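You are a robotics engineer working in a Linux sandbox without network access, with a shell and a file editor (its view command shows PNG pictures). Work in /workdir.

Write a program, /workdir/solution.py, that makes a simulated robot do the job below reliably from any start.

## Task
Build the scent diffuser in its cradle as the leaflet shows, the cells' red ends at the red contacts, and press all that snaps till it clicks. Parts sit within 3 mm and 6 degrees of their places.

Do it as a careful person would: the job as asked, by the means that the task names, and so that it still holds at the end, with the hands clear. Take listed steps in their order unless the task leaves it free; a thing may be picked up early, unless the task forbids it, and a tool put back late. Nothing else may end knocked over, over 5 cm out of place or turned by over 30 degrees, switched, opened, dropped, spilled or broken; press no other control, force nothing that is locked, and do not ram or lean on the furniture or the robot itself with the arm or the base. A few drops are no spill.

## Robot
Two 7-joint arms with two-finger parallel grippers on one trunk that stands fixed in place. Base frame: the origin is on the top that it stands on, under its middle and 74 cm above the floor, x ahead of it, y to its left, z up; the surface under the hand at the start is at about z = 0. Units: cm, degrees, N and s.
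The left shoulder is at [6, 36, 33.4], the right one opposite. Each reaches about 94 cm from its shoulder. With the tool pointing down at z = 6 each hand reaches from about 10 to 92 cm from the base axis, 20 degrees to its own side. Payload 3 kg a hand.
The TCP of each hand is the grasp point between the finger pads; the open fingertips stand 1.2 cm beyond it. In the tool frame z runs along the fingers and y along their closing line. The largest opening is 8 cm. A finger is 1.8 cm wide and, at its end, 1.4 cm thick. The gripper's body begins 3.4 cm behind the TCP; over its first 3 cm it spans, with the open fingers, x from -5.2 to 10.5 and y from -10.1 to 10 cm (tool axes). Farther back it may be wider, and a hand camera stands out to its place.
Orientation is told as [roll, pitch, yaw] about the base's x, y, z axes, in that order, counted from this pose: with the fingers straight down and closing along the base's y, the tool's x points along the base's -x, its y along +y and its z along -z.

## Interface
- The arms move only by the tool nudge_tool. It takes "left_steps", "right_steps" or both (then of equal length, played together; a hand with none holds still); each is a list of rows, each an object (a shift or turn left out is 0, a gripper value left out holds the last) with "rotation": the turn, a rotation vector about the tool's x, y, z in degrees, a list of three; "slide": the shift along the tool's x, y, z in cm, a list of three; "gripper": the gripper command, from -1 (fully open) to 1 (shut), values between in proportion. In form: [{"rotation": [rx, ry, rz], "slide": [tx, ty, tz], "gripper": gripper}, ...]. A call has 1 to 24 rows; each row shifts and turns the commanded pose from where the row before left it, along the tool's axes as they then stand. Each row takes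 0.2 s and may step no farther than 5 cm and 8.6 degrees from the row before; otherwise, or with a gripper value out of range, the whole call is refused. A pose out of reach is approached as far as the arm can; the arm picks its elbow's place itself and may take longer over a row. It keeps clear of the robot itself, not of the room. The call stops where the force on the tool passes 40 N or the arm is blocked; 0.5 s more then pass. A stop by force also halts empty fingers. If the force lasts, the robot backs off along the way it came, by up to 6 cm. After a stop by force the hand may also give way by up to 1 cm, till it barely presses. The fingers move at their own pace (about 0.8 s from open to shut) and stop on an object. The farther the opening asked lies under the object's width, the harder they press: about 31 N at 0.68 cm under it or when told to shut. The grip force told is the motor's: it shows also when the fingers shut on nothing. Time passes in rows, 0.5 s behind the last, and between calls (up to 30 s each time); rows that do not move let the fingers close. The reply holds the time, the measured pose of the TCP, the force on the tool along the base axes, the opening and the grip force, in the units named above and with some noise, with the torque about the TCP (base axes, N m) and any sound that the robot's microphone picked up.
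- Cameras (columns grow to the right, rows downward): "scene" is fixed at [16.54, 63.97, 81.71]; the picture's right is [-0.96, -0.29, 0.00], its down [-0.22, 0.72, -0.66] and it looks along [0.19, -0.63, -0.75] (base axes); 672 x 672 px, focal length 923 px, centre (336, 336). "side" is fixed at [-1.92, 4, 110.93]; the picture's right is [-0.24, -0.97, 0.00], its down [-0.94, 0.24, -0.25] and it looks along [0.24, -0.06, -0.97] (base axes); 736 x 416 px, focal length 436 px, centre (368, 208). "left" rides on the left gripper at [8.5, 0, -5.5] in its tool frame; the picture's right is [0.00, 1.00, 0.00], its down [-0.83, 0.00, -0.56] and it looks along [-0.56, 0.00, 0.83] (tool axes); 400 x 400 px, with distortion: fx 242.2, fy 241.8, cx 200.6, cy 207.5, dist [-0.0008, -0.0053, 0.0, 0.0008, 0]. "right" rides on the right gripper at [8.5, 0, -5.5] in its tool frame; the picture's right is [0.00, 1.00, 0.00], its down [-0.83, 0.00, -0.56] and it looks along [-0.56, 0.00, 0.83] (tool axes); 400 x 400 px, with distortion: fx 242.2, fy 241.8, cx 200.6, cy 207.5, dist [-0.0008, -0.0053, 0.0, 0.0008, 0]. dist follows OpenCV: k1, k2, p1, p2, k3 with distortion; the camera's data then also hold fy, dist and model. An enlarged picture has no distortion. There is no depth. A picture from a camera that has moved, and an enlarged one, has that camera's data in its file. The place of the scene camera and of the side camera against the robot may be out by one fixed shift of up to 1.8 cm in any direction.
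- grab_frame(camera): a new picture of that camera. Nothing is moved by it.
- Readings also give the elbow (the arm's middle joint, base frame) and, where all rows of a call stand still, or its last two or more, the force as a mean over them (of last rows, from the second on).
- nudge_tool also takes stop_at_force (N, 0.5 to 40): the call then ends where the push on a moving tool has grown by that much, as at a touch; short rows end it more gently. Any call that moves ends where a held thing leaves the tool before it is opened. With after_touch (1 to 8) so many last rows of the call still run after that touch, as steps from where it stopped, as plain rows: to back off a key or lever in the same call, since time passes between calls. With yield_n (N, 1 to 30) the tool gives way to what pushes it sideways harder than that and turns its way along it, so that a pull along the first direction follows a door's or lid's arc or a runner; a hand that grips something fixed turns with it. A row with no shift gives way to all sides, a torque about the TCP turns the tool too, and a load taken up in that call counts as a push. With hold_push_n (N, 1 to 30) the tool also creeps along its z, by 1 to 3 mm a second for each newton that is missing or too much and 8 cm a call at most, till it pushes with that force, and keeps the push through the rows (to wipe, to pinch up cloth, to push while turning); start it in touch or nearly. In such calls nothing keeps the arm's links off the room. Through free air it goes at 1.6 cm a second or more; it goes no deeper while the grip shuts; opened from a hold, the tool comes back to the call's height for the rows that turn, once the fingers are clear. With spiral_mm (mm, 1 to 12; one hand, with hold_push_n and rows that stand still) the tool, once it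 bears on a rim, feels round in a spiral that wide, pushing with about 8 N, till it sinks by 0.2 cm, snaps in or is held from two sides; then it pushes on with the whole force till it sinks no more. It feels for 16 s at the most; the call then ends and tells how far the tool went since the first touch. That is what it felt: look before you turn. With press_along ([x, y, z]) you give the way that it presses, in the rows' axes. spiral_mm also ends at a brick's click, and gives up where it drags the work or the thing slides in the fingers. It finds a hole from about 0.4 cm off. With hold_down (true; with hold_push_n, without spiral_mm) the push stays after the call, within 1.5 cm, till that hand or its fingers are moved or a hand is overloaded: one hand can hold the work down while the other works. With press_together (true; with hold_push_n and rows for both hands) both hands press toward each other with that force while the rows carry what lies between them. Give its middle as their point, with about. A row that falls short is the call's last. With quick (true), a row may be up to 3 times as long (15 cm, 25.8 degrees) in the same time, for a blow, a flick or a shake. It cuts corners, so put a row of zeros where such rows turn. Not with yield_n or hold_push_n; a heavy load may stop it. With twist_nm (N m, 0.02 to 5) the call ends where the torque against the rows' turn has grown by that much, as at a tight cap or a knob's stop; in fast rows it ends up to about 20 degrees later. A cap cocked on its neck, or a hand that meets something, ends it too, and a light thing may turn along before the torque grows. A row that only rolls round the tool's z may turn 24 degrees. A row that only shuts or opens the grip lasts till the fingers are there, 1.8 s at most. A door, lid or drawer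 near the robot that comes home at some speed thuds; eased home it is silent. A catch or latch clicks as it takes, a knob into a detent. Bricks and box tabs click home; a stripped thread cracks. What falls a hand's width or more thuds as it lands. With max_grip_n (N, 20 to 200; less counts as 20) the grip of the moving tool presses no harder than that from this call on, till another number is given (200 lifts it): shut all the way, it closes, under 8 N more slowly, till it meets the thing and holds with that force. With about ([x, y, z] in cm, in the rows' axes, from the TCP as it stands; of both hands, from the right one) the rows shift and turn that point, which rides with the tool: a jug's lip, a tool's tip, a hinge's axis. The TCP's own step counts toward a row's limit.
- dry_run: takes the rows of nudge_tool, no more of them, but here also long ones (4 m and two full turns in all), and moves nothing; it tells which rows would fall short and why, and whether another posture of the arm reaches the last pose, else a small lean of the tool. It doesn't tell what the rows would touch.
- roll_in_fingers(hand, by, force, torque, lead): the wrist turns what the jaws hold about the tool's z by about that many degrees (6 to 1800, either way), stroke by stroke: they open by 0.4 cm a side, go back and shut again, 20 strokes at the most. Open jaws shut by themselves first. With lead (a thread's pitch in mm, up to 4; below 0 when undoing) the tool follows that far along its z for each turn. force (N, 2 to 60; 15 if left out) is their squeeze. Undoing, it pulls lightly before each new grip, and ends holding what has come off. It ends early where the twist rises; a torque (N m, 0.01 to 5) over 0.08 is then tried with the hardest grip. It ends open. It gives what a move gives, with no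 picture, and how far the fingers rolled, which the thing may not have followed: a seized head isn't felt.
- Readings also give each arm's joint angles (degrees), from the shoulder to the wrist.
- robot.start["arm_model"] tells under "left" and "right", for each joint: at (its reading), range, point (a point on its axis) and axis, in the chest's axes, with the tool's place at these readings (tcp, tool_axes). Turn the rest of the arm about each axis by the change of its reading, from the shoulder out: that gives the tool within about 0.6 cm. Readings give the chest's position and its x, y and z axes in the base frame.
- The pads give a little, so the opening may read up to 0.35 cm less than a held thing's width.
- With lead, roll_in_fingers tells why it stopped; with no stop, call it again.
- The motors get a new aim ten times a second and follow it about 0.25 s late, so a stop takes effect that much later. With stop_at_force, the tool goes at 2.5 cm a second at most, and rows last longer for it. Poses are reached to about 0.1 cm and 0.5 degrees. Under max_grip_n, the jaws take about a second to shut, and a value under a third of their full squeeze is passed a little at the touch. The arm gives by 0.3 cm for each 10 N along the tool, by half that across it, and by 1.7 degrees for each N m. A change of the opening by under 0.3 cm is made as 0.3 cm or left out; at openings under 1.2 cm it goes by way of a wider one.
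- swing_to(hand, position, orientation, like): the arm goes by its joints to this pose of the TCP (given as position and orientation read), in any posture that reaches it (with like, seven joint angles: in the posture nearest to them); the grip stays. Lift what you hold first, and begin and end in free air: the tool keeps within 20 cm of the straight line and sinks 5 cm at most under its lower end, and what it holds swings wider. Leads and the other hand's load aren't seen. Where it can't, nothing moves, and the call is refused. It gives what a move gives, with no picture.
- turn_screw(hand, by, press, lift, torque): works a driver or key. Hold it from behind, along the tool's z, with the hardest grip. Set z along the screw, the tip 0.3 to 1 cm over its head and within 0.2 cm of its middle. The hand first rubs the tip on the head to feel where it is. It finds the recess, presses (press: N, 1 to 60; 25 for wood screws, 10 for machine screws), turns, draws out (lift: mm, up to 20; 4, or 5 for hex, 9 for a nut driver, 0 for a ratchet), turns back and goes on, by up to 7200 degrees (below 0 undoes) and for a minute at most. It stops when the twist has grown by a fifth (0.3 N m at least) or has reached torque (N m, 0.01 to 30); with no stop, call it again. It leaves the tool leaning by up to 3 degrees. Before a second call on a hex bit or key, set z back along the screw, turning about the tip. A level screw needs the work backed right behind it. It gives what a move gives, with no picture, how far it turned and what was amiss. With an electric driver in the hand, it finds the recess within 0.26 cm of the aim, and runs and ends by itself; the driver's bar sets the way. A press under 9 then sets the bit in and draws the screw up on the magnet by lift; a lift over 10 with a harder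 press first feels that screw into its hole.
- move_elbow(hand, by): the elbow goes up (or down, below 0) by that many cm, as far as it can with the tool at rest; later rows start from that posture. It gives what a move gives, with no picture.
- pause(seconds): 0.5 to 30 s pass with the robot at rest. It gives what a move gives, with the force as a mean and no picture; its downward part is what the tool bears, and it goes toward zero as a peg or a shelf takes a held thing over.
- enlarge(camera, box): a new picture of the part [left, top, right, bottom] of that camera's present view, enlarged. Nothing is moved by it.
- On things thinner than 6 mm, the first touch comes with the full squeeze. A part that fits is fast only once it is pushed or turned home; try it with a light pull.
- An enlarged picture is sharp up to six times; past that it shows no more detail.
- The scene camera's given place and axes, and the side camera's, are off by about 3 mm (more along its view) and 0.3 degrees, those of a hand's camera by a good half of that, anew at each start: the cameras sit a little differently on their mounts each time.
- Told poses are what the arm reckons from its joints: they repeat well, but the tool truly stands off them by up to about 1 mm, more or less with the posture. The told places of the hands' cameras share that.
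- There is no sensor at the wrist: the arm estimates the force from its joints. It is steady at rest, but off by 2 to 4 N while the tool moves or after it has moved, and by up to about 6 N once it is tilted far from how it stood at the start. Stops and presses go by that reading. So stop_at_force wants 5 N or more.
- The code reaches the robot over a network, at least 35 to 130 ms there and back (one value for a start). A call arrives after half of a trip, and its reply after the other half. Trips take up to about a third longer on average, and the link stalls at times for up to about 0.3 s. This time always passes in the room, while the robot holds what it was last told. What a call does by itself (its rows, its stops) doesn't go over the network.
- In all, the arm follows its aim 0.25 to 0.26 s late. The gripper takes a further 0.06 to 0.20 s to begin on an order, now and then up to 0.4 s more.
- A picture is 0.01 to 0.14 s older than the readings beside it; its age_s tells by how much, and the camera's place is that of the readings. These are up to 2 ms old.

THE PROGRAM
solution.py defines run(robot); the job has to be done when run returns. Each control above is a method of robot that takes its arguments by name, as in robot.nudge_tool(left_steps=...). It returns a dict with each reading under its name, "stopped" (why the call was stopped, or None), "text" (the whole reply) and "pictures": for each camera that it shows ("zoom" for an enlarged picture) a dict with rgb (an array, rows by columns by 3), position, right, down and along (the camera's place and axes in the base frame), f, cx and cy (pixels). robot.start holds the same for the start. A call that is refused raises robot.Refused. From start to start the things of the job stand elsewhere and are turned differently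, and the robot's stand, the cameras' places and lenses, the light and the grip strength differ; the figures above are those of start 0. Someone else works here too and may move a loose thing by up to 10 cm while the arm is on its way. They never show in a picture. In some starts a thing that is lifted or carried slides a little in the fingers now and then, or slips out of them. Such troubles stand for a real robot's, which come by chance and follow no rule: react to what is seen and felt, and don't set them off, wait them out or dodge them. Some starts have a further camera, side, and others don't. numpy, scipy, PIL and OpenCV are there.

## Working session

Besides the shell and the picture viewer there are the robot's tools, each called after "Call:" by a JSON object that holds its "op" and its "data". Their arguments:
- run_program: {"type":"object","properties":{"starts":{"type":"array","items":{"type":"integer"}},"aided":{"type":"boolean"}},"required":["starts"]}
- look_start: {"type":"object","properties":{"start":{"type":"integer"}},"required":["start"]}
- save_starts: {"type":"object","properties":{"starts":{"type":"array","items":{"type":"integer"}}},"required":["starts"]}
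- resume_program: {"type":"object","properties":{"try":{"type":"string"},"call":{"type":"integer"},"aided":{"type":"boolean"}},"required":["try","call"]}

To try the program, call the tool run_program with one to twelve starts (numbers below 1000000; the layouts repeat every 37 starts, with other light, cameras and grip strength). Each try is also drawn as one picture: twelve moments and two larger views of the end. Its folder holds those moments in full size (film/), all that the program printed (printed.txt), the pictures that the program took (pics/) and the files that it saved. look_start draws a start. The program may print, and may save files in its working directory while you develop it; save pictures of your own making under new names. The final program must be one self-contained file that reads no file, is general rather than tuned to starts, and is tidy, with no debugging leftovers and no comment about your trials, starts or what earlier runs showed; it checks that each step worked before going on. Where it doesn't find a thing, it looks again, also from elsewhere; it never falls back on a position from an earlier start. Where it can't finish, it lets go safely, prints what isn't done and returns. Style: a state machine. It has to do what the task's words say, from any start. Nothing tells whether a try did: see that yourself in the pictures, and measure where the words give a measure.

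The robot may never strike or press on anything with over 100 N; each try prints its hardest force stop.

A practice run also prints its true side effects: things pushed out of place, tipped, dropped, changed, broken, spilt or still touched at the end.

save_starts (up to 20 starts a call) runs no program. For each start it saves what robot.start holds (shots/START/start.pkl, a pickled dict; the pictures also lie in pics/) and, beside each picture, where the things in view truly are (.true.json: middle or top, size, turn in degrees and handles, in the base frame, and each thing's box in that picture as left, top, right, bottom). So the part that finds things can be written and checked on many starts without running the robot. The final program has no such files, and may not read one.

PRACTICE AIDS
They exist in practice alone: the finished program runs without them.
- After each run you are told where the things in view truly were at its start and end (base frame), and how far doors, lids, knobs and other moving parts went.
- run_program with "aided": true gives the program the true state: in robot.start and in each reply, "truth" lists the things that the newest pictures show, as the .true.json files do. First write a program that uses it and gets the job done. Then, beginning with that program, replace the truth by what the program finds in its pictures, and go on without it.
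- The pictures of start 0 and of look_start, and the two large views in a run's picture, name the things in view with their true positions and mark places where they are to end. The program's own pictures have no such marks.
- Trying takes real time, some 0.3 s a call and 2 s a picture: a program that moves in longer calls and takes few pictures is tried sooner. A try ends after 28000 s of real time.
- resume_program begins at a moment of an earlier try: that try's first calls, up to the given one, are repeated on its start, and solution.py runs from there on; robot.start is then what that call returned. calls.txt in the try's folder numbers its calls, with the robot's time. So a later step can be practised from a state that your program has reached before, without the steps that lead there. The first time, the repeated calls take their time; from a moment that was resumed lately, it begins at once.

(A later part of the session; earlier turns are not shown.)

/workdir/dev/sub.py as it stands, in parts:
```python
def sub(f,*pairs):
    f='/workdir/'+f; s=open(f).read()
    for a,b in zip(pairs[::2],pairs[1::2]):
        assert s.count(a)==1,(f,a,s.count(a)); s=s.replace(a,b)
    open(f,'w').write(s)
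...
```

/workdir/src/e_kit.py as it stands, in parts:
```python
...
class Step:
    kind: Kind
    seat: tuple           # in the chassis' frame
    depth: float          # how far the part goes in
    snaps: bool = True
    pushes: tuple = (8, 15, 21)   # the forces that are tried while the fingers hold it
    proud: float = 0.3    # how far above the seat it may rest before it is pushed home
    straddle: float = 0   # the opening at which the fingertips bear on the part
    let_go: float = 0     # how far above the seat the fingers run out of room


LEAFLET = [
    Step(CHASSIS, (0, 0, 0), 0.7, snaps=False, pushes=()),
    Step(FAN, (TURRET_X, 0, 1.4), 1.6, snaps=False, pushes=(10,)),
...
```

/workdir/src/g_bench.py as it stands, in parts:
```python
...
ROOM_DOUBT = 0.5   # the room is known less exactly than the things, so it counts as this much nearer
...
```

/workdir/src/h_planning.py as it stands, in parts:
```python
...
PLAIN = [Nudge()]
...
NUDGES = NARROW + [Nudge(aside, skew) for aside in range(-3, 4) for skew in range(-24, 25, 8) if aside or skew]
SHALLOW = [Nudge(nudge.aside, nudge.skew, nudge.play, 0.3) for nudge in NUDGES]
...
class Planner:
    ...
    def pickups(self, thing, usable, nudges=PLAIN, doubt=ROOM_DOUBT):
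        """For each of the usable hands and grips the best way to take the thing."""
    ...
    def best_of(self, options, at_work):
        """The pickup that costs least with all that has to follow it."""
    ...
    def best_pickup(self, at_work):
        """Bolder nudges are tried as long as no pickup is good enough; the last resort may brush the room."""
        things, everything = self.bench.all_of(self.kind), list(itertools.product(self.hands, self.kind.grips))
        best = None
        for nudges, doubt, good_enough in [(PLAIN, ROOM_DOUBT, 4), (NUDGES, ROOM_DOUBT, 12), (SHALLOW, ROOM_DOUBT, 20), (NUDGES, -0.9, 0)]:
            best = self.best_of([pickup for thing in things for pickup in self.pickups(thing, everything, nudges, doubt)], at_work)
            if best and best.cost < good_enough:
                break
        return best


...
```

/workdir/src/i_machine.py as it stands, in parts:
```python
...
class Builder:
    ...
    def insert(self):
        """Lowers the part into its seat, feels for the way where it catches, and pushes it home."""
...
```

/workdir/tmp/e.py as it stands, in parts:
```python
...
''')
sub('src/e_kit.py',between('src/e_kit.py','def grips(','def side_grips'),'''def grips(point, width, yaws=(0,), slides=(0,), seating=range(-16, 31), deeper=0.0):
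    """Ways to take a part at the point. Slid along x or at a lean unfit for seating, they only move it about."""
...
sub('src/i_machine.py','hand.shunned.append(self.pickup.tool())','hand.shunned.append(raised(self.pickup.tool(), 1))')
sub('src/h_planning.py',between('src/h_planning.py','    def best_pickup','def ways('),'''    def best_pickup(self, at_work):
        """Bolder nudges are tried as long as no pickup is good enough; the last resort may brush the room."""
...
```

```bash
cd /workdir && cp -r src tmp/src_ctx11 && cat > tmp/e1.py <<'E'
import sys; sys.path.insert(0,'dev')
from sub import *
sub('src/h_planning.py','''        best = None
        for nudges, doubt, good_enough in [(PLAIN, ROOM_DOUBT, 4), (NUDGES, ROOM_DOUBT, 12), (SHALLOW, ROOM_DOUBT, 20), (NUDGES, -0.9, 0)]:
            best = self.best_of([pickup for thing in things for pickup in self.pickups(thing, everything, nudges, doubt)], at_work)
''','''        options = []
        for nudges, doubt, good_enough in [(PLAIN, ROOM_DOUBT, 4), (NUDGES, ROOM_DOUBT, 12), (SHALLOW, ROOM_DOUBT, 20), (NUDGES, -0.9, 0)]:
            options += [pickup for thing in things for pickup in self.pickups(thing, everything, nudges, doubt)]
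            best = self.best_of(options, at_work)
''')
sub('src/e_kit.py','0.7, snaps=False, pushes=()),','0.7, snaps=False, let_go=0.15),',
 '# how far above the seat the fingers run out of room','# how far above the seat it is let go, where the fingers have no room to take it home')
E
python tmp/e1.py && ./build.sh && cat src/f_finding.py src/g_bench.py
```

```text
2221 solution.py

# ----------------------------------------------------------------------------
# Finding things by colour and outline
# ----------------------------------------------------------------------------

ANY = (-9, 9)
COLOURS = {  # ranges of log brightness, blueness and greenness, counted from the table's
    "table": ((-9, 0.6), (-0.27, 0.45), (-0.13, 0.13)),
    "neutral": (ANY, (-0.9, -0.27), (-0.15, 0.15)),
    "dark": ((-9, 0.3), (-0.9, -0.27), (-0.15, 0.15)),
    "grey": ((-0.3, 0.8), (-0.9, -0.3), (-0.15, 0.15)),
    "hazy": ((-0.2, 0.6), (-0.45, -0.11), (-0.15, 0.15)),
    "pale": ((0.25, 9), (-1.0, -0.3), (-0.15, 0.15)),
    "white": ((0.55, 9), (-1.0, -0.3), (-0.15, 0.15)),
    "not white": ((-9, 0.4), ANY, ANY),
    "orange": (ANY, (-9, -1.0), (-0.22, 0.22)),
    "red": (ANY, (-9, -0.85), (-9, -0.22)),
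    "lime": (ANY, (-9, -0.75), (0.28, 9)),
    "green": (ANY, (-0.75, -0.05), (0.2, 9)),
    "teal": (ANY, (-0.05, 0.7), (0.17, 9)),
}
BITS = {name: 1 << k for k, name in enumerate(["seen", *COLOURS])}


def colour_bits(picture):
    """For each pixel the colours that it may be; none where the hand is in the way."""
    red, green, blue = np.log(picture.soft + 6).transpose(2, 0, 1)
    tone = np.dstack([(red + green + blue) / 3, blue - red, green - (red + blue) / 2])
    bluish = (np.abs(tone[..., 1] - 0.74) < 0.41) & (np.abs(tone[..., 2]) < 0.15)
    tone -= np.median(tone[bluish], axis=0) if bluish.mean() > 0.02 else (np.median(tone[..., 0]) - 0.8, 0.55, 0.02)
    bits = np.full(bluish.shape, BITS["seen"], np.uint16)
    for name, ranges in COLOURS.items():
        low, high = np.transpose(ranges)
        bits[cv2.inRange(tone, low.astype(float), high.astype(float)) > 0] |= BITS[name]
    coarse = np.dstack(np.meshgrid(*(np.linspace(0, size - 1, 80) for size in picture.size)))
    hand = hidden_by([picture.hand], picture.on_plane(coarse, 0).reshape(-1, 3), picture.eye, 0.15)
    bits[cv2.resize(hand.reshape(80, 80).astype(np.float32), tuple(picture.size)) > 0] = 0
    return bits


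class Grid:
    """Square cells over the table; the pose is that of the first cell."""

    def __init__(self, pose, extent, cell):
        self.pose, self.cell = pose, cell
        self.size = tuple(int(length / cell) + 1 for length in extent)

    def lay(self, image, picture, z):
        """The picture's image as it falls on the cells at this height."""
        lens = np.array([[picture.f, 0, picture.centre[0]], [0, picture.f, picture.centre[1]], [0, 0, 1]])
        cells = np.c_[self.pose[:3, :2] * self.cell, self.pose[:3, 3] + z * UP - picture.eye]
        return cv2.warpPerspective(image, lens @ picture.pose[:3, :3].T @ cells, self.size,
                                   flags=cv2.INTER_NEAREST | cv2.WARP_INVERSE_MAP)

    def places(self, rows, columns, z=0.0):
        return carry(self.pose, np.stack(np.broadcast_arrays(columns * self.cell, rows * self.cell, z), -1))

    def all_places(self):
        return self.places(*np.indices(self.size[::-1]))

    def values_at(self, values, places):
        """What the cells hold under these places; 0 outside the grid."""
        cells = carry(inverse(self.pose), places)[..., 1::-1] / self.cell
        return ndimage.map_coordinates(values, np.moveaxis(cells, -1, 0), float, order=1)


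def disc(radius):
    return cv2.getStructuringElement(cv2.MORPH_ELLIPSE, (2 * int(round(radius)) + 1,) * 2)


def outline(points):
    return cv2.convexHull(np.round(np.asarray(points)[:, :2] * 16).astype(np.int32))


class Finder:
    """Looks for things in a set of pictures; less so where the room is known to hold something else."""

    def __init__(self, pictures, grid, room=None):
        self.pictures, self.grid, self.shares = pictures, grid, {}
        self.weights = 0.4 + 0.6 * room.grid.values_at(room.bare, grid.all_places()) if room else 1
        self.bits = [colour_bits(picture) for picture in pictures]

    def share(self, colour, z):
        """For each cell the share of its views that show the colour, and whether it is seen at all."""
        key = colour, round(z * 4) / 4
        if key not in self.shares:
            hits, seen = np.zeros((2, *self.grid.size[::-1]), np.float32)
            for picture, bits in zip(self.pictures, self.bits):
                laid = self.grid.lay(bits, picture, key[1])
                hits += (laid & BITS[colour]) > 0
                seen += laid > 0
            self.shares[key] = hits / np.maximum(seen, 1), np.minimum(seen, 1)
        return self.shares[key]

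    @staticmethod
    def mean_under(mask, layer):
        values, seen = (cv2.filter2D(image, -1, mask / np.float32(mask.sum()), borderType=cv2.BORDER_CONSTANT)
                        for image in layer)
        return np.clip(values / np.maximum(seen, 0.6), 0, 1)

    def likeness(self, kind, pose):
        """For each cell how well the colours there suit the kind, lying as in the pose."""
        cell, points = self.grid.cell, carry(pose, kind.shape.skin)
        half = int(np.abs(points[:, :2]).max() / cell) + 6
        foot = cv2.fillConvexPoly(np.zeros((2 * half + 1,) * 2, np.uint8), outline(points / cell + half), 1, shift=4)
        inside, ring = cv2.erode(foot, disc(1)), cv2.dilate(foot, disc(4)) - cv2.dilate(foot, disc(1))
        own, (table, seen) = self.share(kind.colour, points[:, 2].mean()), self.share("table", 0)
        score = self.mean_under(inside, own) * (1 - 0.7 * self.mean_under(ring, own))
        score *= 0.2 + 0.8 * self.mean_under(ring, (np.minimum(2.5 * table, 1), seen)) ** 2
        for colour, group in itertools.groupby(kind.marks, lambda mark: mark[0]):
            patches = np.zeros_like(foot)
            for _, middle, radius in group:
                x, y, z = carry(pose, middle)
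                cv2.circle(patches, (round(x / cell) + half, round(y / cell) + half), round(radius / cell), 1, -1)
            score *= 0.25 + 0.75 * self.mean_under(patches, self.share(colour, z))
        return score

    def guesses(self, kind, count):
        """The likeliest poses of the kind, with their scores."""
        found = []
        for rest in kind.rests:
            period = 180 if lies(rest) else kind.period
            size = np.abs(carry(rest, kind.shape.skin)[:, :2]).max()
            yaws = np.arange(0, period, np.clip(35 / size, 4, 15)) if period > 72 else [0]
            best, turns = np.zeros((2, *self.grid.size[::-1]), np.float32)
            for yaw in yaws:
                score = self.likeness(kind, flat(yaw=yaw) @ rest)
                turns[score > best] = yaw
                best = np.maximum(best, score)
            best *= self.weights * (0.7 if kind is BUNDLE and lies(rest) else 1)
            for _ in range(count):
                row, column = np.unravel_index(best.argmax(), best.shape)
                place = self.grid.places(row, column)
                found.append((float(best[row, column]), flat(*place, turns[row, column]) @ rest))
                cv2.circle(best, (int(column), int(row)), int(max(0.7 * size, 1.2) / self.grid.cell), 0, -1)
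        return sorted(found, key=lambda guess: -guess[0])

    def nearest_pictures(self, points):
        showing = [picture for picture in self.pictures if picture.shows(picture.project(points)[0]).mean() > 0.15]
        return sorted(showing, key=lambda picture: np.linalg.norm(picture.eye - points.mean(0)))[:5]

    def examine(self, kind, score, pose, propped=False):
        pictures = self.nearest_pictures(carry(pose, kind.shape.skin))
        fit = fit_propped(kind, raised(pose, 0.4), 0.3, pictures) if propped else fit_resting(kind, pose, 0.3, pictures)
        return Thing(kind, fit.pose if propped else levelled(kind, fit.pose), score * fit.support)

    def find(self, kinds, known=(), earlier=(), missed=()):
        """One thing for each entry of the list, as far as they show; no two in one place.

        The places of earlier things are looked at too; a place counts less where a close look has missed the thing.
        """
        candidates = []
        for kind in dict.fromkeys(kinds):
            guesses = self.guesses(kind, kinds.count(kind) + 3)
            least = max(0.04, 0.3 * guesses[kinds.count(kind) - 1][0])
            guesses += [(0.4, thing.pose) for thing in earlier if thing.kind is kind]
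            candidates += [self.examine(kind, score, pose) for score, pose in guesses if score > least]
        candidates = [thing for thing in candidates if thing.rating > 0.03]
        for thing, miss in itertools.product(candidates, missed):
            if thing.kind is miss.kind and lies(thing.pose) == lies(miss.pose) and overlap(thing, miss) > 0.3:
                thing.rating *= 0.4
        wanted, found = list(kinds), []
        for thing in sorted(candidates, key=lambda thing: -thing.rating):
            rivals = [other for other in [*known, *found] if {thing.kind, other.kind} != {CELL, RACK}]
            if thing.kind in wanted and all(overlap(thing, other) < 0.3 for other in rivals):
                wanted.remove(thing.kind)
                found.append(thing)
        return [self.examine(thing.kind, 1, thing.pose, True) if props_under(thing, [*known, *found]) else thing
                for thing in found]


def levelled(kind, pose):
    """The nearest pose in which the thing lies flat on the table."""
    rest = max((*kind.rests, END_OVER_END), key=lambda rest: rest[2, :3] @ pose[2, :3])
    return flat(*(pose @ inverse(rest))[:2, 3], 0, heading((pose @ inverse(rest))[:3, 0])) @ rest


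def fit_resting(kind, pose, doubt, pictures, blockers=()):
    pose = levelled(kind, pose)
    shape, spin, variants = kind.shape, 15 * doubt, [np.eye(4)]
    if kind is BUNDLE and lies(pose):
        shape = toppled_bundle_shape()
        variants = [end @ flat(z=along) for end in (np.eye(4), END_OVER_END) for along in (0, -0.8, 0.8, -1.6, 1.6)]
    elif kind.period == 72:
        spin, variants = 7, [flat(yaw=by) for by in (0, 18, 36, -18)]
    elif kind.period == 0 and not lies(pose):
        spin = 0.01
    cov = spread((doubt, doubt, 0.06), (0.15, 0.15, spin))
    return best_fit(fit_shape(shape, pose @ variant, cov, pictures, blockers) for variant in variants)


def fit_propped(kind, pose, doubt, pictures, blockers=()):
    """Fits a thing that is round about its x and lies on something."""
    return fit_shape(kind.shape, pose, spread([doubt] * 3, (0.01, 20 * doubt, 15 * doubt), pose[:3, :3]), pictures, blockers)


def overlap(a, b):
    """The share of the smaller footprint that lies in the other."""
    hulls = [cv2.convexHull(thing.points()[:, :2].astype(np.float32)) for thing in (a, b)]
    return cv2.intersectConvexConvex(*hulls)[0] / min(map(cv2.contourArea, hulls))


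def props_under(thing, others):
    return [other for other in others if thing.kind is CELL and other.kind is RACK and overlap(thing, other) > 0.01]

# ----------------------------------------------------------------------------
# Where everything is, and how much room the hand has
# ----------------------------------------------------------------------------

LEAFLET_SLOPE = 2.14
ROOM_DOUBT = 0.5   # the room is known less exactly than the things, so it counts as this much nearer
TRUNK = Group((Shape().post(5.2, (0, 7)).box((-8, 7), both(2.8), (7, 10.7)), np.eye(4)),
              (Shape().lathe([(2, 0), (5, 36)]), frame((0, 0, 10), turn((0, -12, 0))))).skin[::2]
PEDESTAL = Shape().lathe([(8.3, 0), (8.3, 13), (6.6, 17), (6.6, 30)]).skin[::4]   # as far as the robot keeps off an arm's foot


def run_sums(values, inside):
    """Along each row, the sum of the values since the row last was not inside."""
    total = np.cumsum(values, axis=1)
    return total - np.maximum.accumulate(np.where(inside, 0, total), axis=1)


class Room:
    """The table, and as points whatever stands on or behind it besides the known things."""

    def __init__(self, finder, things, hands):
        self.finder = finder
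        self.masks = [self.open_table(picture, bits, things) for picture, bits in zip(finder.pictures, finder.bits)]
        self.grid = self.table_grid()
        self.bare = self.seen_through(self.grid, 0)
        cells = self.grid.all_places()
        under_robot = np.any([np.linalg.norm(cells[..., :2] - hand.shoulder[:2], axis=2) < 24 for hand in hands], axis=0)
        under_robot |= np.linalg.norm(cells[..., :2], axis=2) < 15
        heights = self.heights(ndimage.binary_opening(~self.bare & ~under_robot, np.ones((2, 2))))
        heights[:, -1] = 60
        lowest = ndimage.minimum_filter(heights, 3)
        layers = [cells[::2][((heights >= z) & (lowest <= z))[::2]] + z * UP for z in range(1, 61)]
        self.points = np.vstack([TRUNK, *(PEDESTAL + hand.shoulder * (1, 1, 0) for hand in hands), *layers])
        del self.finder, self.masks

    @staticmethod
    def open_table(picture, bits, things):
        mask = ((bits & BITS["table"]) > 0).astype(np.uint8)
        for thing in things:
            pixels, depth = picture.project(thing.points())
            if depth.min() > 5:
                cv2.fillConvexPoly(mask, outline(pixels), 1, shift=4)
                cv2.polylines(mask, [outline(pixels)], True, 1, int(1.4 * picture.f / depth.mean()) + 1, shift=4)
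        return mask

    def seen_through(self, grid, z):
        return np.any([grid.lay(mask, picture, z) for picture, mask in zip(self.finder.pictures, self.masks)], axis=0)

    def table_grid(self):
        """A grid over the table top whose rows run away from the robot."""
        wide = Grid(flat(-60, -160), (200, 320), 0.5)
        labels, _ = ndimage.label(ndimage.binary_opening(self.seen_through(wide, 0), iterations=3))
        table = wide.places(*np.nonzero(labels == np.bincount(labels[labels > 0]).argmax()))
        middle, size, angle = cv2.minAreaRect(table[:, :2].astype(np.float32))
        size = np.array(size[::-1] if round(angle / 90) % 2 else size) - 3
        return Grid(flat(*middle, 0, wrapped(angle, 90)) @ flat(*(-size / 2)), size, 0.5)

    def heights(self, solid):
        """A leaflet leans back from its foot, a carton rises straight; neither is where the table shows through."""
        behind = run_sums(solid, solid) * self.grid.cell
        brown = np.sum([self.grid.lay(bits & BITS["orange"], picture, 0) > 0
                        for picture, bits in zip(self.finder.pictures, self.finder.bits)], axis=0) > 0
        carton = run_sums(brown & (behind < 2), solid) > 1
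        limit = ndimage.maximum_filter(np.where(carton, np.inf, LEAFLET_SLOPE * behind), (3, 1))
        heights = np.zeros(solid.shape)
        for z in range(29):
            solid = solid & (limit > z) & ~self.seen_through(self.grid, z)
            heights += solid
        return heights


def gap_between(boxes, pose, points):
    """The least distance, up to 3 cm, of the points from the boxes that ride with the pose; below 0 inside one."""
    local = carry(inverse(pose), points)
    local = local[((local > boxes[:, 0].min(0) - 3) & (local < boxes[:, 1].max(0) + 3)).all(1)]
    outside = np.maximum(boxes[:, 0] - local[:, None], local[:, None] - boxes[:, 1])
    distance = np.linalg.norm(np.maximum(outside, 0), axis=2) + np.minimum(outside.max(2), 0)
    return float(distance.min(initial=3.0))


def lowest_corners(boxes, pose):
    return pose[2, 3] + (boxes * pose[2, :3]).min(1).sum(1)


class Bench:
    """The loose parts, the fixtures, and the work with what is built so far."""

    def __init__(self):
        self.room, self.work, self.loose, self.fixtures = None, None, [], []
        self.built = [Thing(CRADLE, flat(z=-CRADLE_FLOOR))]
        self.first_room = None
        self.missed = []          # things that a close look did not find at their places
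        self.sleeve_trials = []   # for each end of the sleeve that was tried, how high the cap rested on it

    def note(self, found, room):
        """Takes in what a survey has found."""
        self.first_room, self.room, self.sleeve_trials = self.first_room or room, room, []
        self.loose = [thing for thing in found if thing.kind not in (CRADLE, RACK)]
        self.fixtures = [thing for thing in found if thing.kind is RACK] or self.fixtures
        for thing in found:
            if thing.kind is CRADLE:
                self.work = flat(*thing.pose[:2, 3], CRADLE_FLOOR, wrapped(heading(thing.pose[:3, 0]) + 90, 180) - 90)

    def sleeve_needs_trial(self):
        trials = self.sleeve_trials
        settled = len(trials) > 1 or any(height > CATCH_HEIGHT / 2 for height in trials)
        return not settled and any(thing.upright() for thing in self.all_of(SLEEVE))

    def note_trial(self, height):
        """The sleeve stands on its head if the cap sank past where the catch would be, or deeper than at the other end."""
        if height < (self.sleeve_trials or [CATCH_HEIGHT / 2])[0]:
            sleeve = self.all_of(SLEEVE)[0]
            sleeve.pose = sleeve.pose @ END_OVER_END
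        self.sleeve_trials.append(height)

    def all_of(self, kind):
        return [thing for thing in self.loose if thing.kind is kind]

    def seat(self, step):
        return (self.all_of(SLEEVE)[0].pose if step is TRIAL else self.work) @ flat(*step.seat)

    def assembly(self):
        return Group(*(thing.body() for thing in self.built))

    def placed(self):
        return [Thing(thing.kind, self.work @ thing.pose) for thing in self.built]

    def surroundings(self, places, but=None, doubt=ROOM_DOUBT):
        """What is near these places, for telling gaps: the room's points and those of the things."""
        things = [thing.points() for thing in self.placed() + self.fixtures + self.loose if thing is not but]
        low, high = np.min(places, axis=0)[:2] - 28, np.max(places, axis=0)[:2] + 28
        return Surroundings(*(points[((points[:, :2] > low) & (points[:, :2] < high)).all(1)]
                              for points in (self.room.points, np.vstack(things))), doubt)


@dataclass
class Surroundings:
    room: np.ndarray
    things: np.ndarray
    doubt: float

    @cached_property
    def tall(self):
        return self.things[self.things[:, 2] > 4.5][::3]

    def hide(self, place, eye):
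        """Whether one of the things stands in the line of sight."""
        away, ray = self.things - place, unit(eye - place)
        return bool((np.linalg.norm(np.cross(away, ray), axis=1)[away @ ray > 0.5] < 0.5).any())

    def gap(self, boxes, pose):
        low = lowest_corners(boxes, pose).min() - 3
        room, things = (points[points[:, 2] > low] for points in (self.room, self.things))
        return min(gap_between(boxes, pose, room) - self.doubt, gap_between(boxes, pose, things),
                   gap_between(WRIST_SWEEP, pose, self.tall) - self.doubt)
```

Call:
{"op": "run_program", "data": {"starts": [107,110,88,137,138,139,114,99,113,117,118,123], "aided": true}}

```text
start 107: the program ran to its end; ended at 1332 s after 1451 calls; force stops 0; side effects: none; picture: runs/044_start107/film.png
truly, at the start (base frame, cm): diffuser chassis middle [23.7, 31.1, 1.6], turned -101.0 degrees; small fan middle [39.6, -1.6, 0.5], turned 137.0 degrees; circuit board middle [35.5, 31.7, 1.4], turned 107.0 degrees; filter pad middle [11.8, -14.2, 0.5], turned -142.0 degrees; scented tube bundle middle [44.1, -38.7, 3.4], turned 96.0 degrees; fan retainer middle [20.5, 5.3, 0.5], turned 101.0 degrees; fan retainer middle [43.0, 3.6, 0.5], turned -112.0 degrees; battery cell middle [29.5, 17.2, 0.7], turned 14.0 degrees; battery cell middle [52.8, 12.8, 0.7], turned -61.0 degrees; diffuser cover middle [35.8, -29.3, 1.7], turned -13.0 degrees; battery hatch middle [28.9, 10.7, 0.8], turned 22.0 degrees; speed knob middle [52.3, 19.4, 0.8], turned 6.0 degrees; green key cap middle [17.5, -2.1, 0.6], turned -144.0 degrees; red key cap middle [22.2, -30.6, 0.6], turned 118.0 degrees; turret cup middle [57.4, -38.2, 1.7], turned -9.0 degrees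; clear sleeve middle [49.9, -2.3, 2.8], turned -165.0 degrees
truly, at the end (base frame, cm): diffuser chassis middle [29.5, -6.0, 2.2], turned -90.0 degrees; small fan middle [29.5, -11.6, 2.6], turned 180.0 degrees; circuit board middle [29.5, -6.1, 4.0], turned -90.0 degrees; filter pad middle [29.4, -11.6, 4.9], turned -172.0 degrees; scented tube bundle middle [29.4, -11.4, 8.9], turned -90.0 degrees; battery cell middle [30.6, -0.4, 2.9], turned -90.0 degrees; battery cell middle [28.4, -0.4, 2.9], turned -90.0 degrees; diffuser cover middle [29.5, -6.0, 3.2], turned -90.0 degrees; battery hatch middle [29.4, -0.4, 4.8], turned -90.0 degrees; speed knob middle [30.3, -6.1, 5.3], turned -85.0 degrees; green key cap middle [28.2, -5.0, 5.1], turned -68.0 degrees; red key cap middle [28.2, -7.2, 5.1], turned 103.0 degrees; turret cup middle [29.5, -11.5, 6.1], turned 54.0 degrees; clear sleeve middle [29.5, -11.6, 9.7], turned 67.0 degrees; vent cap middle [29.5, -11.6, 13.5], turned 126.0 degrees
The diffuser is built.

start 110: the program ran to its end; ended at 1479 s after 1431 calls; force stops 0; side effects: none; picture: runs/044_start110/film.png
truly, at the start (base frame, cm): diffuser chassis middle [23.8, -7.7, 1.6], turned -6.0 degrees; small fan middle [48.6, -26.6, 0.5], turned 57.0 degrees; circuit board middle [20.5, -25.6, 1.4], turned -157.0 degrees; filter pad middle [41.7, -17.2, 0.5], turned 136.0 degrees; scented tube bundle middle [40.0, -53.5, 3.4], turned 74.0 degrees; fan retainer middle [31.7, 4.5, 0.5], turned -66.0 degrees; fan retainer middle [37.3, -29.0, 0.5], turned -120.0 degrees; battery cell middle [36.9, -3.8, 0.7], turned 132.0 degrees; battery cell middle [43.5, 11.6, 0.7], turned -179.0 degrees; diffuser cover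 middle [15.0, -59.4, 1.7], turned -24.0 degrees; battery hatch middle [49.9, 0.1, 0.8], turned 54.0 degrees; speed knob middle [27.0, 3.7, 0.8], turned -75.0 degrees; green key cap middle [24.2, -38.8, 0.6], turned 172.0 degrees; red key cap middle [58.6, -46.9, 0.6], turned 107.0 degrees; turret cup middle [43.4, -38.7, 1.7], turned 42.0 degrees; clear sleeve middle [47.9, -63.8, 2.8], turned 0.0 degrees
truly, at the end (base frame, cm): diffuser chassis middle [29.6, -26.0, 2.2], turned -90.0 degrees; small fan middle [29.5, -31.5, 2.6], turned 0.0 degrees; filter pad middle [29.6, -31.6, 4.9], turned -109.0 degrees; scented tube bundle middle [29.6, -31.5, 8.9], turned 55.0 degrees; battery cell middle [28.5, -20.4, 2.9], turned -90.0 degrees; battery cell middle [30.7, -20.4, 2.9], turned -90.0 degrees; diffuser cover middle [29.6, -26.0, 3.2], turned -90.0 degrees; battery hatch middle [29.5, -20.4, 4.8], turned -90.0 degrees; speed knob middle [30.4, -26.0, 5.3], turned 76.0 degrees; green key cap middle [28.3, -25.0, 5.1], turned -48.0 degrees; red key cap middle [28.3, -27.2, 5.1], turned -134.0 degrees; turret cup middle [29.6, -31.5, 6.1], turned 54.0 degrees; clear sleeve middle [29.6, -31.5, 9.7], turned -15.0 degrees; vent cap middle [29.6, -31.5, 13.5], turned -18.0 degrees
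The diffuser is built.

start 88: the program ran to its end; ended at 1250 s after 1300 calls; force stops 0; side effects: none; picture: runs/044_start88/film.png
truly, at the start (base frame, cm): diffuser chassis middle [18.6, 20.3, 1.6], turned -75.0 degrees; small fan middle [43.6, -20.5, 0.5], turned 100.0 degrees; circuit board middle [50.4, -1.0, 1.4], turned 29.0 degrees; filter pad middle [58.0, -38.4, 0.5], turned -151.0 degrees; scented tube bundle middle [40.0, -38.6, 3.4], turned 90.0 degrees; fan retainer middle [44.8, 1.2, 0.5], turned 61.0 degrees; fan retainer middle [35.9, 29.2, 0.5], turned -88.0 degrees; battery cell middle [39.8, 1.7, 0.7], turned -74.0 degrees; battery cell middle [49.1, 15.7, 0.7], turned -177.0 degrees; diffuser cover middle [32.5, -28.5, 1.7], turned -95.0 degrees; battery hatch middle [36.8, 15.6, 0.8], turned 6.0 degrees; speed knob middle [30.3, 17.5, 0.8], turned 104.0 degrees; green key cap middle [38.9, -32.7, 0.6], turned -141.0 degrees; red key cap middle [22.7, -0.6, 0.6], turned -171.0 degrees; turret cup middle [19.7, -30.7, 1.7], turned -172.0 degrees; clear sleeve middle [51.5, -29.3, 2.8], turned 166.0 degrees
truly, at the end (base frame, cm): diffuser chassis middle [29.5, -6.0, 2.2], turned -90.0 degrees; small fan middle [29.5, -11.5, 2.6], turned 90.0 degrees; circuit board middle [29.6, -5.9, 4.0], turned -90.0 degrees; filter pad middle [29.6, -11.5, 4.9], turned -85.0 degrees; scented tube bundle middle [29.6, -11.4, 8.9], turned -90.0 degrees; battery cell middle [30.7, -0.4, 2.9], turned -90.0 degrees; battery cell middle [28.5, -0.4, 2.9], turned -90.0 degrees; diffuser cover middle [29.5, -6.0, 3.2], turned -90.0 degrees; battery hatch middle [29.5, -0.4, 4.8], turned -90.0 degrees; speed knob middle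 [30.4, -6.0, 5.3], turned -91.0 degrees; green key cap middle [28.3, -4.8, 5.1], turned -156.0 degrees; red key cap middle [28.3, -7.0, 5.1], turned 85.0 degrees; turret cup middle [29.6, -11.5, 6.1], turned -90.0 degrees; clear sleeve middle [29.6, -11.5, 9.7], turned -105.0 degrees; vent cap middle [29.6, -11.5, 13.5], turned -18.0 degrees
The diffuser is built.

start 137: the program ran to its end; ended at 2183 s after 2145 calls; force stops 0; side effects: none; picture: runs/044_start137/film.png
truly, at the start (base frame, cm): diffuser chassis middle [17.7, -18.0, 1.6], turned -33.0 degrees; small fan middle [49.8, -48.3, 0.5], turned -134.0 degrees; circuit board middle [46.0, -7.4, 1.4], turned -144.0 degrees; filter pad middle [31.4, -54.1, 0.5], turned 22.0 degrees; scented tube bundle middle [50.2, -63.6, 3.4], turned 84.0 degrees; fan retainer middle [36.4, -16.7, 0.5], turned -152.0 degrees; fan retainer middle [42.8, -35.3, 0.5], turned -72.0 degrees; battery cell middle [33.9, -10.7, 0.7], turned 111.0 degrees; battery cell middle [55.8, -7.6, 0.7], turned 88.0 degrees; diffuser cover middle [16.8, -57.5, 1.7], turned -57.0 degrees; battery hatch middle [25.9, -4.8, 0.8], turned 126.0 degrees; speed knob middle [20.1, -28.8, 0.8], turned -53.0 degrees; green key cap middle [47.1, -68.5, 0.6], turned 132.0 degrees; red key cap middle [51.5, -54.5, 0.6], turned -130.0 degrees; turret cup middle [42.6, -75.9, 1.7], turned -20.0 degrees; clear sleeve middle [40.4, -29.6, 2.8], turned -83.0 degrees
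truly, at the end (base frame, cm): diffuser chassis middle [29.6, -36.0, 2.2], turned -90.0 degrees; small fan middle [29.5, -41.5, 2.6], turned 90.0 degrees; circuit board middle [29.5, -36.0, 4.0], turned -90.0 degrees; filter pad middle [29.6, -41.4, 4.9], turned 147.0 degrees; scented tube bundle middle [29.6, -41.6, 8.9], turned 54.0 degrees; fan retainer middle [31.2, -43.1, 3.6], turned 118.0 degrees; fan retainer middle [28.0, -39.9, 3.6], turned -43.0 degrees; battery cell middle [30.6, -30.4, 2.9], turned -90.0 degrees; battery cell middle [28.4, -30.4, 2.9], turned -90.0 degrees; diffuser cover middle [29.6, -36.0, 3.2], turned -90.0 degrees; battery hatch middle [29.5, -30.4, 4.8], turned 90.0 degrees; speed knob middle [30.3, -36.0, 5.3], turned 5.0 degrees; green key cap middle [28.2, -34.9, 5.1], turned -168.0 degrees; red key cap middle [28.2, -37.1, 5.1], turned 48.0 degrees; turret cup middle [29.6, -41.5, 6.1], turned -90.0 degrees; clear sleeve middle [40.0, -24.0, 3.4], turned -92.0 degrees
Not done: clear sleeve, vent cap

start 138: the program ran to its end; ended at 1241 s after 1335 calls; force stops 0; side effects: none; picture: runs/044_start138/film.png
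truly, at the start (base frame, cm): diffuser chassis middle [41.6, 40.5, 1.6], turned -155.0 degrees; small fan middle [13.4, 0.5, 0.5], turned -152.0 degrees; circuit board middle [34.1, 13.2, 1.4], turned -13.0 degrees; filter pad middle [34.1, 1.3, 0.5], turned -65.0 degrees; scented tube bundle middle [37.1, -25.9, 3.4], turned 123.0 degrees; fan retainer middle [32.6, -5.0, 0.5], turned 113.0 degrees; fan retainer middle [32.5, 22.4, 0.5], turned -45.0 degrees; battery cell middle [27.5, 16.8, 0.7], turned -133.0 degrees; battery cell middle [56.1, 24.0, 0.7], turned 97.0 degrees; diffuser cover middle [21.9, -27.7, 1.7], turned 163.0 degrees; battery hatch middle [35.3, 28.4, 0.8], turned 113.0 degrees; speed knob middle [15.7, 9.9, 0.8], turned 40.0 degrees; green key cap middle [31.2, 6.8, 0.6], turned 5.0 degrees; red key cap middle [40.8, -19.1, 0.6], turned 170.0 degrees; turret cup middle [42.3, -33.7, 1.7], turned -93.0 degrees; clear sleeve middle [42.2, 0.7, 2.8], turned 75.0 degrees
truly, at the end (base frame, cm): diffuser chassis middle [24.5, -1.0, 2.2], turned -90.0 degrees; small fan middle [24.6, -6.4, 2.6], turned -90.0 degrees; circuit board middle [24.5, -0.9, 4.0], turned -90.0 degrees; filter pad middle [24.6, -6.4, 4.9], turned -85.0 degrees; scented tube bundle middle [24.6, -6.6, 8.9], turned 126.0 degrees; battery cell middle [25.7, 4.6, 2.9], turned -90.0 degrees; battery cell middle [23.4, 4.6, 2.9], turned -90.0 degrees; diffuser cover middle [24.5, -1.0, 3.2], turned -90.0 degrees; battery hatch middle [24.5, 4.6, 4.8], turned 90.0 degrees; speed knob middle [25.3, -0.9, 5.3], turned 40.0 degrees; green key cap middle [23.2, 0.2, 5.1], turned 109.0 degrees; red key cap middle [23.2, -2.0, 5.1], turned -175.0 degrees; turret cup middle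 [24.6, -6.5, 6.1], turned -90.0 degrees; clear sleeve middle [24.6, -6.5, 9.7], turned 5.0 degrees; vent cap middle [24.6, -6.5, 13.5], turned 54.0 degrees; wedge cap middle [28.4, 68.2, 1.0], turned -70.0 degrees
The diffuser is built.

start 139: the program ran to its end; ended at 1353 s after 1349 calls; force stops 0; side effects: none; picture: runs/044_start139/film.png
truly, at the start (base frame, cm): diffuser chassis middle [33.1, 49.2, 1.6], turned 37.0 degrees; small fan middle [16.8, 2.4, 0.5], turned 179.0 degrees; circuit board middle [39.6, 33.6, 1.4], turned -103.0 degrees; filter pad middle [13.2, -25.2, 0.5], turned -117.0 degrees; scented tube bundle middle [27.5, -25.1, 3.4], turned 118.0 degrees; fan retainer middle [60.2, 35.0, 0.5], turned 139.0 degrees; fan retainer middle [38.8, 17.5, 0.5], turned 81.0 degrees; battery cell middle [40.2, 11.9, 0.7], turned -169.0 degrees; battery cell middle [35.6, 26.9, 0.7], turned 147.0 degrees; diffuser cover middle [17.2, -10.0, 1.7], turned 147.0 degrees; battery hatch middle [19.4, 32.8, 0.8], turned -39.0 degrees; speed knob middle [36.8, -7.7, 0.8], turned 176.0 degrees; green key cap middle [34.4, 18.7, 0.6], turned 168.0 degrees; red key cap middle [33.2, 13.9, 0.6], turned 121.0 degrees; turret cup middle [32.7, -1.7, 1.7], turned -94.0 degrees; clear sleeve middle [49.5, -26.6, 2.8], turned -155.0 degrees
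truly, at the end (base frame, cm): diffuser chassis middle [24.5, 9.1, 2.2], turned -90.0 degrees; small fan middle [24.5, 3.5, 2.6], turned -90.0 degrees; circuit board middle [24.5, 9.1, 4.0], turned -90.0 degrees; scented tube bundle middle [24.4, 3.5, 8.9], turned 54.0 degrees; fan retainer middle [22.9, 5.2, 3.6], turned 42.0 degrees; fan retainer middle [26.1, 2.0, 3.6], turned 81.0 degrees; battery cell middle [25.6, 14.7, 2.9], turned -90.0 degrees; battery cell middle [23.4, 14.7, 2.9], turned -90.0 degrees; diffuser cover middle [24.5, 9.1, 3.2], turned -90.0 degrees; battery hatch middle [24.5, 14.7, 4.8], turned -90.0 degrees; speed knob middle [25.3, 9.1, 5.3], turned -97.0 degrees; green key cap middle [23.2, 10.2, 5.1], turned 92.0 degrees; red key cap middle [23.2, 8.0, 5.1], turned 15.0 degrees; turret cup middle [24.5, 3.6, 6.1], turned -162.0 degrees; clear sleeve middle [24.5, 3.6, 9.7], turned -30.0 degrees; vent cap middle [24.5, 3.6, 13.5], turned -162.0 degrees
The diffuser is built.

start 114: the program ran to its end; ended at 1529 s after 1501 calls; force stops 0; side effects: none; picture: runs/044_start114/film.png
truly, at the start (base frame, cm): diffuser chassis middle [21.4, -19.1, 1.6], turned -148.0 degrees; small fan middle [37.8, -30.2, 0.5], turned -146.0 degrees; circuit board middle [46.2, -24.1, 1.4], turned 41.0 degrees; filter pad middle [43.7, -47.3, 0.5], turned 65.0 degrees; scented tube bundle middle [43.8, -81.0, 3.4], turned 80.0 degrees; fan retainer middle [38.2, -51.5, 0.5], turned -98.0 degrees; fan retainer middle [33.0, -11.2, 0.5], turned 11.0 degrees; battery cell middle [37.8, -39.2, 0.7], turned 111.0 degrees; battery cell middle [48.2, -37.3, 0.7], turned -42.0 degrees; diffuser cover middle [16.1, -67.8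, 1.7], turned -114.0 degrees; battery hatch middle [16.6, -49.7, 0.8], turned -156.0 degrees; speed knob middle [52.2, -47.4, 0.8], turned -73.0 degrees; green key cap middle [28.7, -30.6, 0.6], turned -139.0 degrees; red key cap middle [51.9, -54.3, 0.6], turned -9.0 degrees; turret cup middle [57.8, -79.1, 1.7], turned -90.0 degrees; clear sleeve middle [21.8, -83.7, 2.8], turned 55.0 degrees
truly, at the end (base frame, cm): diffuser chassis middle [29.6, -46.0, 2.2], turned -90.0 degrees; small fan middle [29.6, -51.5, 2.6], turned 180.0 degrees; circuit board middle [29.6, -46.0, 4.0], turned -90.0 degrees; filter pad middle [29.6, -51.6, 4.9], turned 49.0 degrees; scented tube bundle middle [29.5, -51.6, 8.9], turned 54.0 degrees; battery cell middle [30.7, -40.4, 3.0], turned -89.0 degrees; battery cell middle [28.5, -40.4, 2.9], turned -90.0 degrees; diffuser cover middle [29.6, -46.0, 3.2], turned -90.0 degrees; battery hatch middle [29.6, -40.4, 4.8], turned -90.0 degrees; speed knob middle [30.4, -46.0, 5.3], turned 139.0 degrees; green key cap middle [28.3, -44.9, 5.1], turned 146.0 degrees; red key cap middle [28.3, -47.1, 5.1], turned 169.0 degrees; turret cup middle [29.6, -51.5, 6.1], turned 54.0 degrees; clear sleeve middle [29.6, -51.5, 9.7], turned 175.0 degrees; vent cap middle [29.6, -51.5, 13.5], turned 54.0 degrees
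The diffuser is built.

start 99: the program ran to its end; ended at 1403 s after 1478 calls; force stops 0; side effects: none; picture: runs/044_start99/film.png
truly, at the start (base frame, cm): diffuser chassis middle [16.6, 16.7, 1.6], turned 25.0 degrees; small fan middle [23.4, 36.9, 0.5], turned -133.0 degrees; circuit board middle [41.6, 45.4, 1.4], turned 85.0 degrees; filter pad middle [44.9, -19.3, 0.5], turned -175.0 degrees; scented tube bundle middle [34.6, -17.7, 3.4], turned 111.0 degrees; fan retainer middle [44.8, 11.3, 0.5], turned -42.0 degrees; fan retainer middle [18.1, 26.4, 0.5], turned 79.0 degrees; battery cell middle [42.5, 4.1, 0.7], turned 58.0 degrees; battery cell middle [40.7, 16.3, 0.7], turned 31.0 degrees; diffuser cover middle [22.4, -22.2, 1.7], turned -84.0 degrees; battery hatch middle [36.2, 33.8, 0.8], turned -107.0 degrees; speed knob middle [32.3, 23.1, 0.8], turned -75.0 degrees; green key cap middle [37.0, -3.4, 0.6], turned -110.0 degrees; red key cap middle [23.5, 3.8, 0.6], turned -7.0 degrees; turret cup middle [41.3, -35.4, 1.7], turned -17.0 degrees; clear sleeve middle [44.9, -11.6, 2.8], turned -115.0 degrees
truly, at the end (base frame, cm): diffuser chassis middle [29.5, 4.1, 2.2], turned -90.0 degrees; small fan middle [29.6, -1.4, 2.6], turned 90.0 degrees; circuit board middle [29.5, 4.1, 4.0], turned -90.0 degrees; filter pad middle [29.5, -1.4, 4.9], turned -152.0 degrees; scented tube bundle middle [29.5, -1.5, 8.9], turned 126.0 degrees; fan retainer middle [31.1, -3.0, 3.6], turned -72.0 degrees; fan retainer middle [27.9, 0.2, 3.6], turned 138.0 degrees; battery cell middle [28.4, 9.7, 2.9], turned -90.0 degrees; battery cell middle [30.6, 9.7, 2.9], turned -90.0 degrees; diffuser cover middle [29.5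, 4.1, 3.2], turned -90.0 degrees; battery hatch middle [29.5, 9.7, 4.8], turned -90.0 degrees; speed knob middle [30.3, 4.1, 5.3], turned -120.0 degrees; green key cap middle [28.2, 5.2, 5.1], turned -170.0 degrees; red key cap middle [28.2, 3.0, 5.1], turned 67.0 degrees; turret cup middle [29.5, -1.4, 6.1], turned 53.0 degrees; clear sleeve middle [29.5, -1.4, 9.7], turned -70.0 degrees
The diffuser is built.

start 113: the program ran to its end; ended at 1641 s after 1672 calls; force stops 0; side effects: none; picture: runs/044_start113/film.png
truly, at the start (base frame, cm): diffuser chassis middle [32.4, 31.6, 1.6], turned -98.0 degrees; small fan middle [42.1, 5.5, 0.5], turned 0.0 degrees; circuit board middle [41.1, 34.3, 1.4], turned 114.0 degrees; filter pad middle [29.6, -11.4, 0.5], turned 29.0 degrees; scented tube bundle middle [31.4, -25.4, 3.4], turned 108.0 degrees; fan retainer middle [34.9, 0.3, 0.5], turned 117.0 degrees; fan retainer middle [32.3, 10.1, 0.5], turned -18.0 degrees; battery cell middle [42.2, -2.7, 0.7], turned 62.0 degrees; battery cell middle [46.8, 12.6, 0.7], turned -122.0 degrees; diffuser cover middle [14.0, 4.1, 1.7], turned -84.0 degrees; battery hatch middle [3.6, 15.4, 0.8], turned 5.0 degrees; speed knob middle [11.2, -15.2, 0.8], turned 25.0 degrees; green key cap middle [31.1, 3.2, 0.6], turned 3.0 degrees; red key cap middle [19.7, -16.4, 0.6], turned 5.0 degrees; turret cup middle [20.5, -34.4, 1.7], turned -90.0 degrees; clear sleeve middle [42.6, -13.3, 2.8], turned 109.0 degrees
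truly, at the end (base frame, cm): diffuser chassis middle [24.5, 4.0, 2.2], turned -90.0 degrees; small fan middle [24.5, -1.4, 2.6], turned 89.0 degrees; circuit board middle [24.5, 4.0, 4.0], turned -90.0 degrees; filter pad middle [24.5, -1.5, 4.9], turned 14.0 degrees; scented tube bundle middle [24.5, -1.4, 8.9], turned 54.0 degrees; battery cell middle [25.6, 9.6, 2.9], turned -90.0 degrees; battery cell middle [23.4, 9.6, 2.9], turned -90.0 degrees; diffuser cover middle [24.5, 4.0, 3.2], turned -90.0 degrees; battery hatch middle [24.6, 9.6, 4.8], turned -90.0 degrees; speed knob middle [25.3, 4.0, 5.3], turned -50.0 degrees; green key cap middle [23.2, 5.2, 5.1], turned 107.0 degrees; red key cap middle [23.2, 3.0, 5.1], turned -26.0 degrees; turret cup middle [24.5, -1.5, 6.1], turned 125.0 degrees; clear sleeve middle [24.5, -1.5, 9.7], turned -102.0 degrees; vent cap middle [24.5, -1.5, 13.5], turned 54.0 degrees; wedge cap middle [28.4, 73.2, 1.0], turned -70.0 degrees
The diffuser is built.

start 117: the program ran to its end; ended at 1336 s after 1389 calls; force stops 0; side effects: none; picture: runs/044_start117/film.png
truly, at the start (base frame, cm): diffuser chassis middle [18.3, 14.0, 1.6], turned -35.0 degrees; small fan middle [18.0, -17.1, 0.5], turned 142.0 degrees; circuit board middle [15.6, -0.6, 1.4], turned 58.0 degrees; filter pad middle [36.4, -8.2, 0.5], turned -69.0 degrees; scented tube bundle middle [50.2, -38.7, 3.4], turned 106.0 degrees; fan retainer middle [36.9, -29.6, 0.5], turned 128.0 degrees; fan retainer middle [24.3, -10.9, 0.5], turned 139.0 degrees; battery cell middle [45.7, 8.2, 0.7], turned 79.0 degrees; battery cell middle [50.9, 10.0, 0.7], turned 72.0 degrees; diffuser cover middle [24.6, -47.4, 1.7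], turned -38.0 degrees; battery hatch middle [45.2, -13.7, 0.8], turned 71.0 degrees; speed knob middle [41.1, -1.9, 0.8], turned -43.0 degrees; green key cap middle [16.2, -8.0, 0.6], turned -54.0 degrees; red key cap middle [50.3, -6.1, 0.6], turned -61.0 degrees; turret cup middle [35.4, -61.7, 1.7], turned -95.0 degrees; clear sleeve middle [44.7, -27.6, 2.8], turned -61.0 degrees
truly, at the end (base frame, cm): diffuser chassis middle [29.6, -16.0, 2.2], turned -90.0 degrees; small fan middle [29.6, -21.5, 2.6], turned 90.0 degrees; circuit board middle [29.6, -16.1, 4.0], turned -90.0 degrees; filter pad middle [29.5, -21.6, 4.9], turned 72.0 degrees; scented tube bundle middle [29.6, -21.5, 8.9], turned 126.0 degrees; fan retainer middle [28.0, -19.9, 3.6], turned -38.0 degrees; fan retainer middle [31.2, -23.1, 3.6], turned 154.0 degrees; battery cell middle [28.5, -10.4, 2.9], turned -90.0 degrees; battery cell middle [30.7, -10.4, 2.9], turned -90.0 degrees; diffuser cover middle [29.6, -16.0, 3.2], turned -90.0 degrees; battery hatch middle [29.6, -10.4, 4.8], turned 90.0 degrees; speed knob middle [30.4, -16.1, 5.3], turned -78.0 degrees; green key cap middle [28.3, -15.0, 5.1], turned 95.0 degrees; red key cap middle [28.3, -17.2, 5.1], turned -137.0 degrees; turret cup middle [29.6, -21.5, 6.1], turned -18.0 degrees; clear sleeve middle [29.6, -21.5, 9.7], turned 64.0 degrees
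The diffuser is built.

start 118: the program ran to its end; ended at 1752 s after 1369 calls; force stops 0; side effects: none; picture: runs/044_start118/film.png
truly, at the start (base frame, cm): diffuser chassis middle [14.6, 16.6, 1.6], turned 57.0 degrees; small fan middle [17.8, -1.7, 0.5], turned 157.0 degrees; circuit board middle [31.2, 27.9, 1.4], turned -94.0 degrees; filter pad middle [36.9, 0.1, 0.5], turned -164.0 degrees; scented tube bundle middle [30.2, -34.5, 3.4], turned 81.0 degrees; fan retainer middle [46.7, 24.6, 0.5], turned -121.0 degrees; fan retainer middle [47.7, 29.1, 0.5], turned -144.0 degrees; battery cell middle [41.1, 7.2, 0.7], turned 42.0 degrees; battery cell middle [43.7, -0.1, 0.7], turned -81.0 degrees; diffuser cover middle [28.5, -49.0, 1.7], turned -26.0 degrees; battery hatch middle [36.0, 18.4, 0.8], turned -55.0 degrees; speed knob middle [41.4, 36.4, 0.8], turned 9.0 degrees; green key cap middle [29.6, 17.1, 0.6], turned 61.0 degrees; red key cap middle [24.0, 3.6, 0.6], turned -53.0 degrees; turret cup middle [46.2, -40.1, 1.7], turned -114.0 degrees; clear sleeve middle [37.2, -16.9, 2.8], turned -20.0 degrees
truly, at the end (base frame, cm): diffuser chassis middle [29.5, -6.0, 2.2], turned -90.0 degrees; small fan middle [29.1, -11.5, 3.4], turned -100.0 degrees; circuit board middle [31.2, 27.9, 1.4], turned -94.0 degrees; filter pad middle [36.9, 0.1, 0.5], turned -164.0 degrees; scented tube bundle middle [30.2, -34.5, 3.4], turned 81.0 degrees; fan retainer middle [46.7, 24.6, 0.5], turned -121.0 degrees; fan retainer middle [47.7, 29.1, 0.5], turned -144.0 degrees; battery cell middle [41.1, 7.2, 0.7], turned 42.0 degrees; battery cell middle [43.7, -0.1, 0.7], turned -81.0 degrees; diffuser cover middle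 [28.5, -49.0, 1.7], turned -26.0 degrees; battery hatch middle [36.0, 18.4, 0.8], turned -55.0 degrees; speed knob middle [41.4, 36.4, 0.8], turned 9.0 degrees; green key cap middle [29.6, 17.1, 0.6], turned 61.0 degrees; red key cap middle [24.0, 3.6, 0.6], turned -53.0 degrees; turret cup middle [46.2, -40.1, 1.7], turned -114.0 degrees; clear sleeve middle [37.2, -16.9, 2.8], turned -20.0 degrees
Not done: fan, fan retainer, fan retainer, circuit board, cell, cell, cover, battery hatch, red key cap, green key cap, speed knob, filter pad, turret cup, tube bundle, clear sleeve, vent cap

start 123: the program ran to its end; ended at 1225 s after 1239 calls; force stops 0; side effects: none; picture: runs/044_start123/film.png
truly, at the start (base frame, cm): diffuser chassis middle [17.7, 23.1, 1.6], turned -139.0 degrees; small fan middle [36.1, 41.0, 0.5], turned -7.0 degrees; circuit board middle [44.0, 53.9, 1.4], turned 54.0 degrees; filter pad middle [14.5, 5.9, 0.5], turned -23.0 degrees; scented tube bundle middle [33.3, -20.1, 3.4], turned 125.0 degrees; fan retainer middle [35.2, 26.3, 0.5], turned -8.0 degrees; fan retainer middle [43.2, 43.4, 0.5], turned -179.0 degrees; battery cell middle [43.3, 20.4, 0.7], turned 23.0 degrees; battery cell middle [51.4, 15.0, 0.7], turned 146.0 degrees; diffuser cover middle [19.0, -17.5, 1.7], turned 143.0 degrees; battery hatch middle [31.8, 50.7, 0.8], turned 24.0 degrees; speed knob middle [38.2, 12.8, 0.8], turned 63.0 degrees; green key cap middle [37.9, 18.2, 0.6], turned -8.0 degrees; red key cap middle [44.1, 15.7, 0.6], turned 45.0 degrees; turret cup middle [61.5, -19.5, 1.7], turned -42.0 degrees; clear sleeve middle [43.9, -7.8, 2.8], turned 161.0 degrees
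truly, at the end (base frame, cm): diffuser chassis middle [29.5, 14.0, 2.2], turned -90.0 degrees; small fan middle [29.5, 8.4, 2.6], turned -90.0 degrees; circuit board middle [29.6, 14.0, 4.0], turned -90.0 degrees; filter pad middle [29.5, 8.5, 4.9], turned -83.0 degrees; scented tube bundle middle [29.6, 8.5, 8.9], turned -90.0 degrees; fan retainer middle [31.1, 6.9, 3.6], turned 92.0 degrees; battery cell middle [30.6, 19.6, 2.9], turned -90.0 degrees; battery cell middle [28.4, 19.6, 2.9], turned -90.0 degrees; diffuser cover middle [29.5, 14.0, 3.2], turned -90.0 degrees; battery hatch middle [29.5, 19.6, 4.8], turned -90.0 degrees; speed knob middle [30.4, 14.0, 5.3], turned 78.0 degrees; green key cap middle [28.3, 15.1, 5.1], turned -82.0 degrees; red key cap middle [28.3, 12.9, 5.1], turned 76.0 degrees; turret cup middle [29.6, 8.5, 6.1], turned -18.0 degrees; clear sleeve middle [29.6, 8.5, 9.7], turned -105.0 degrees; vent cap middle [29.6, 8.5, 13.5], turned -162.0 degrees
The diffuser is built.
```

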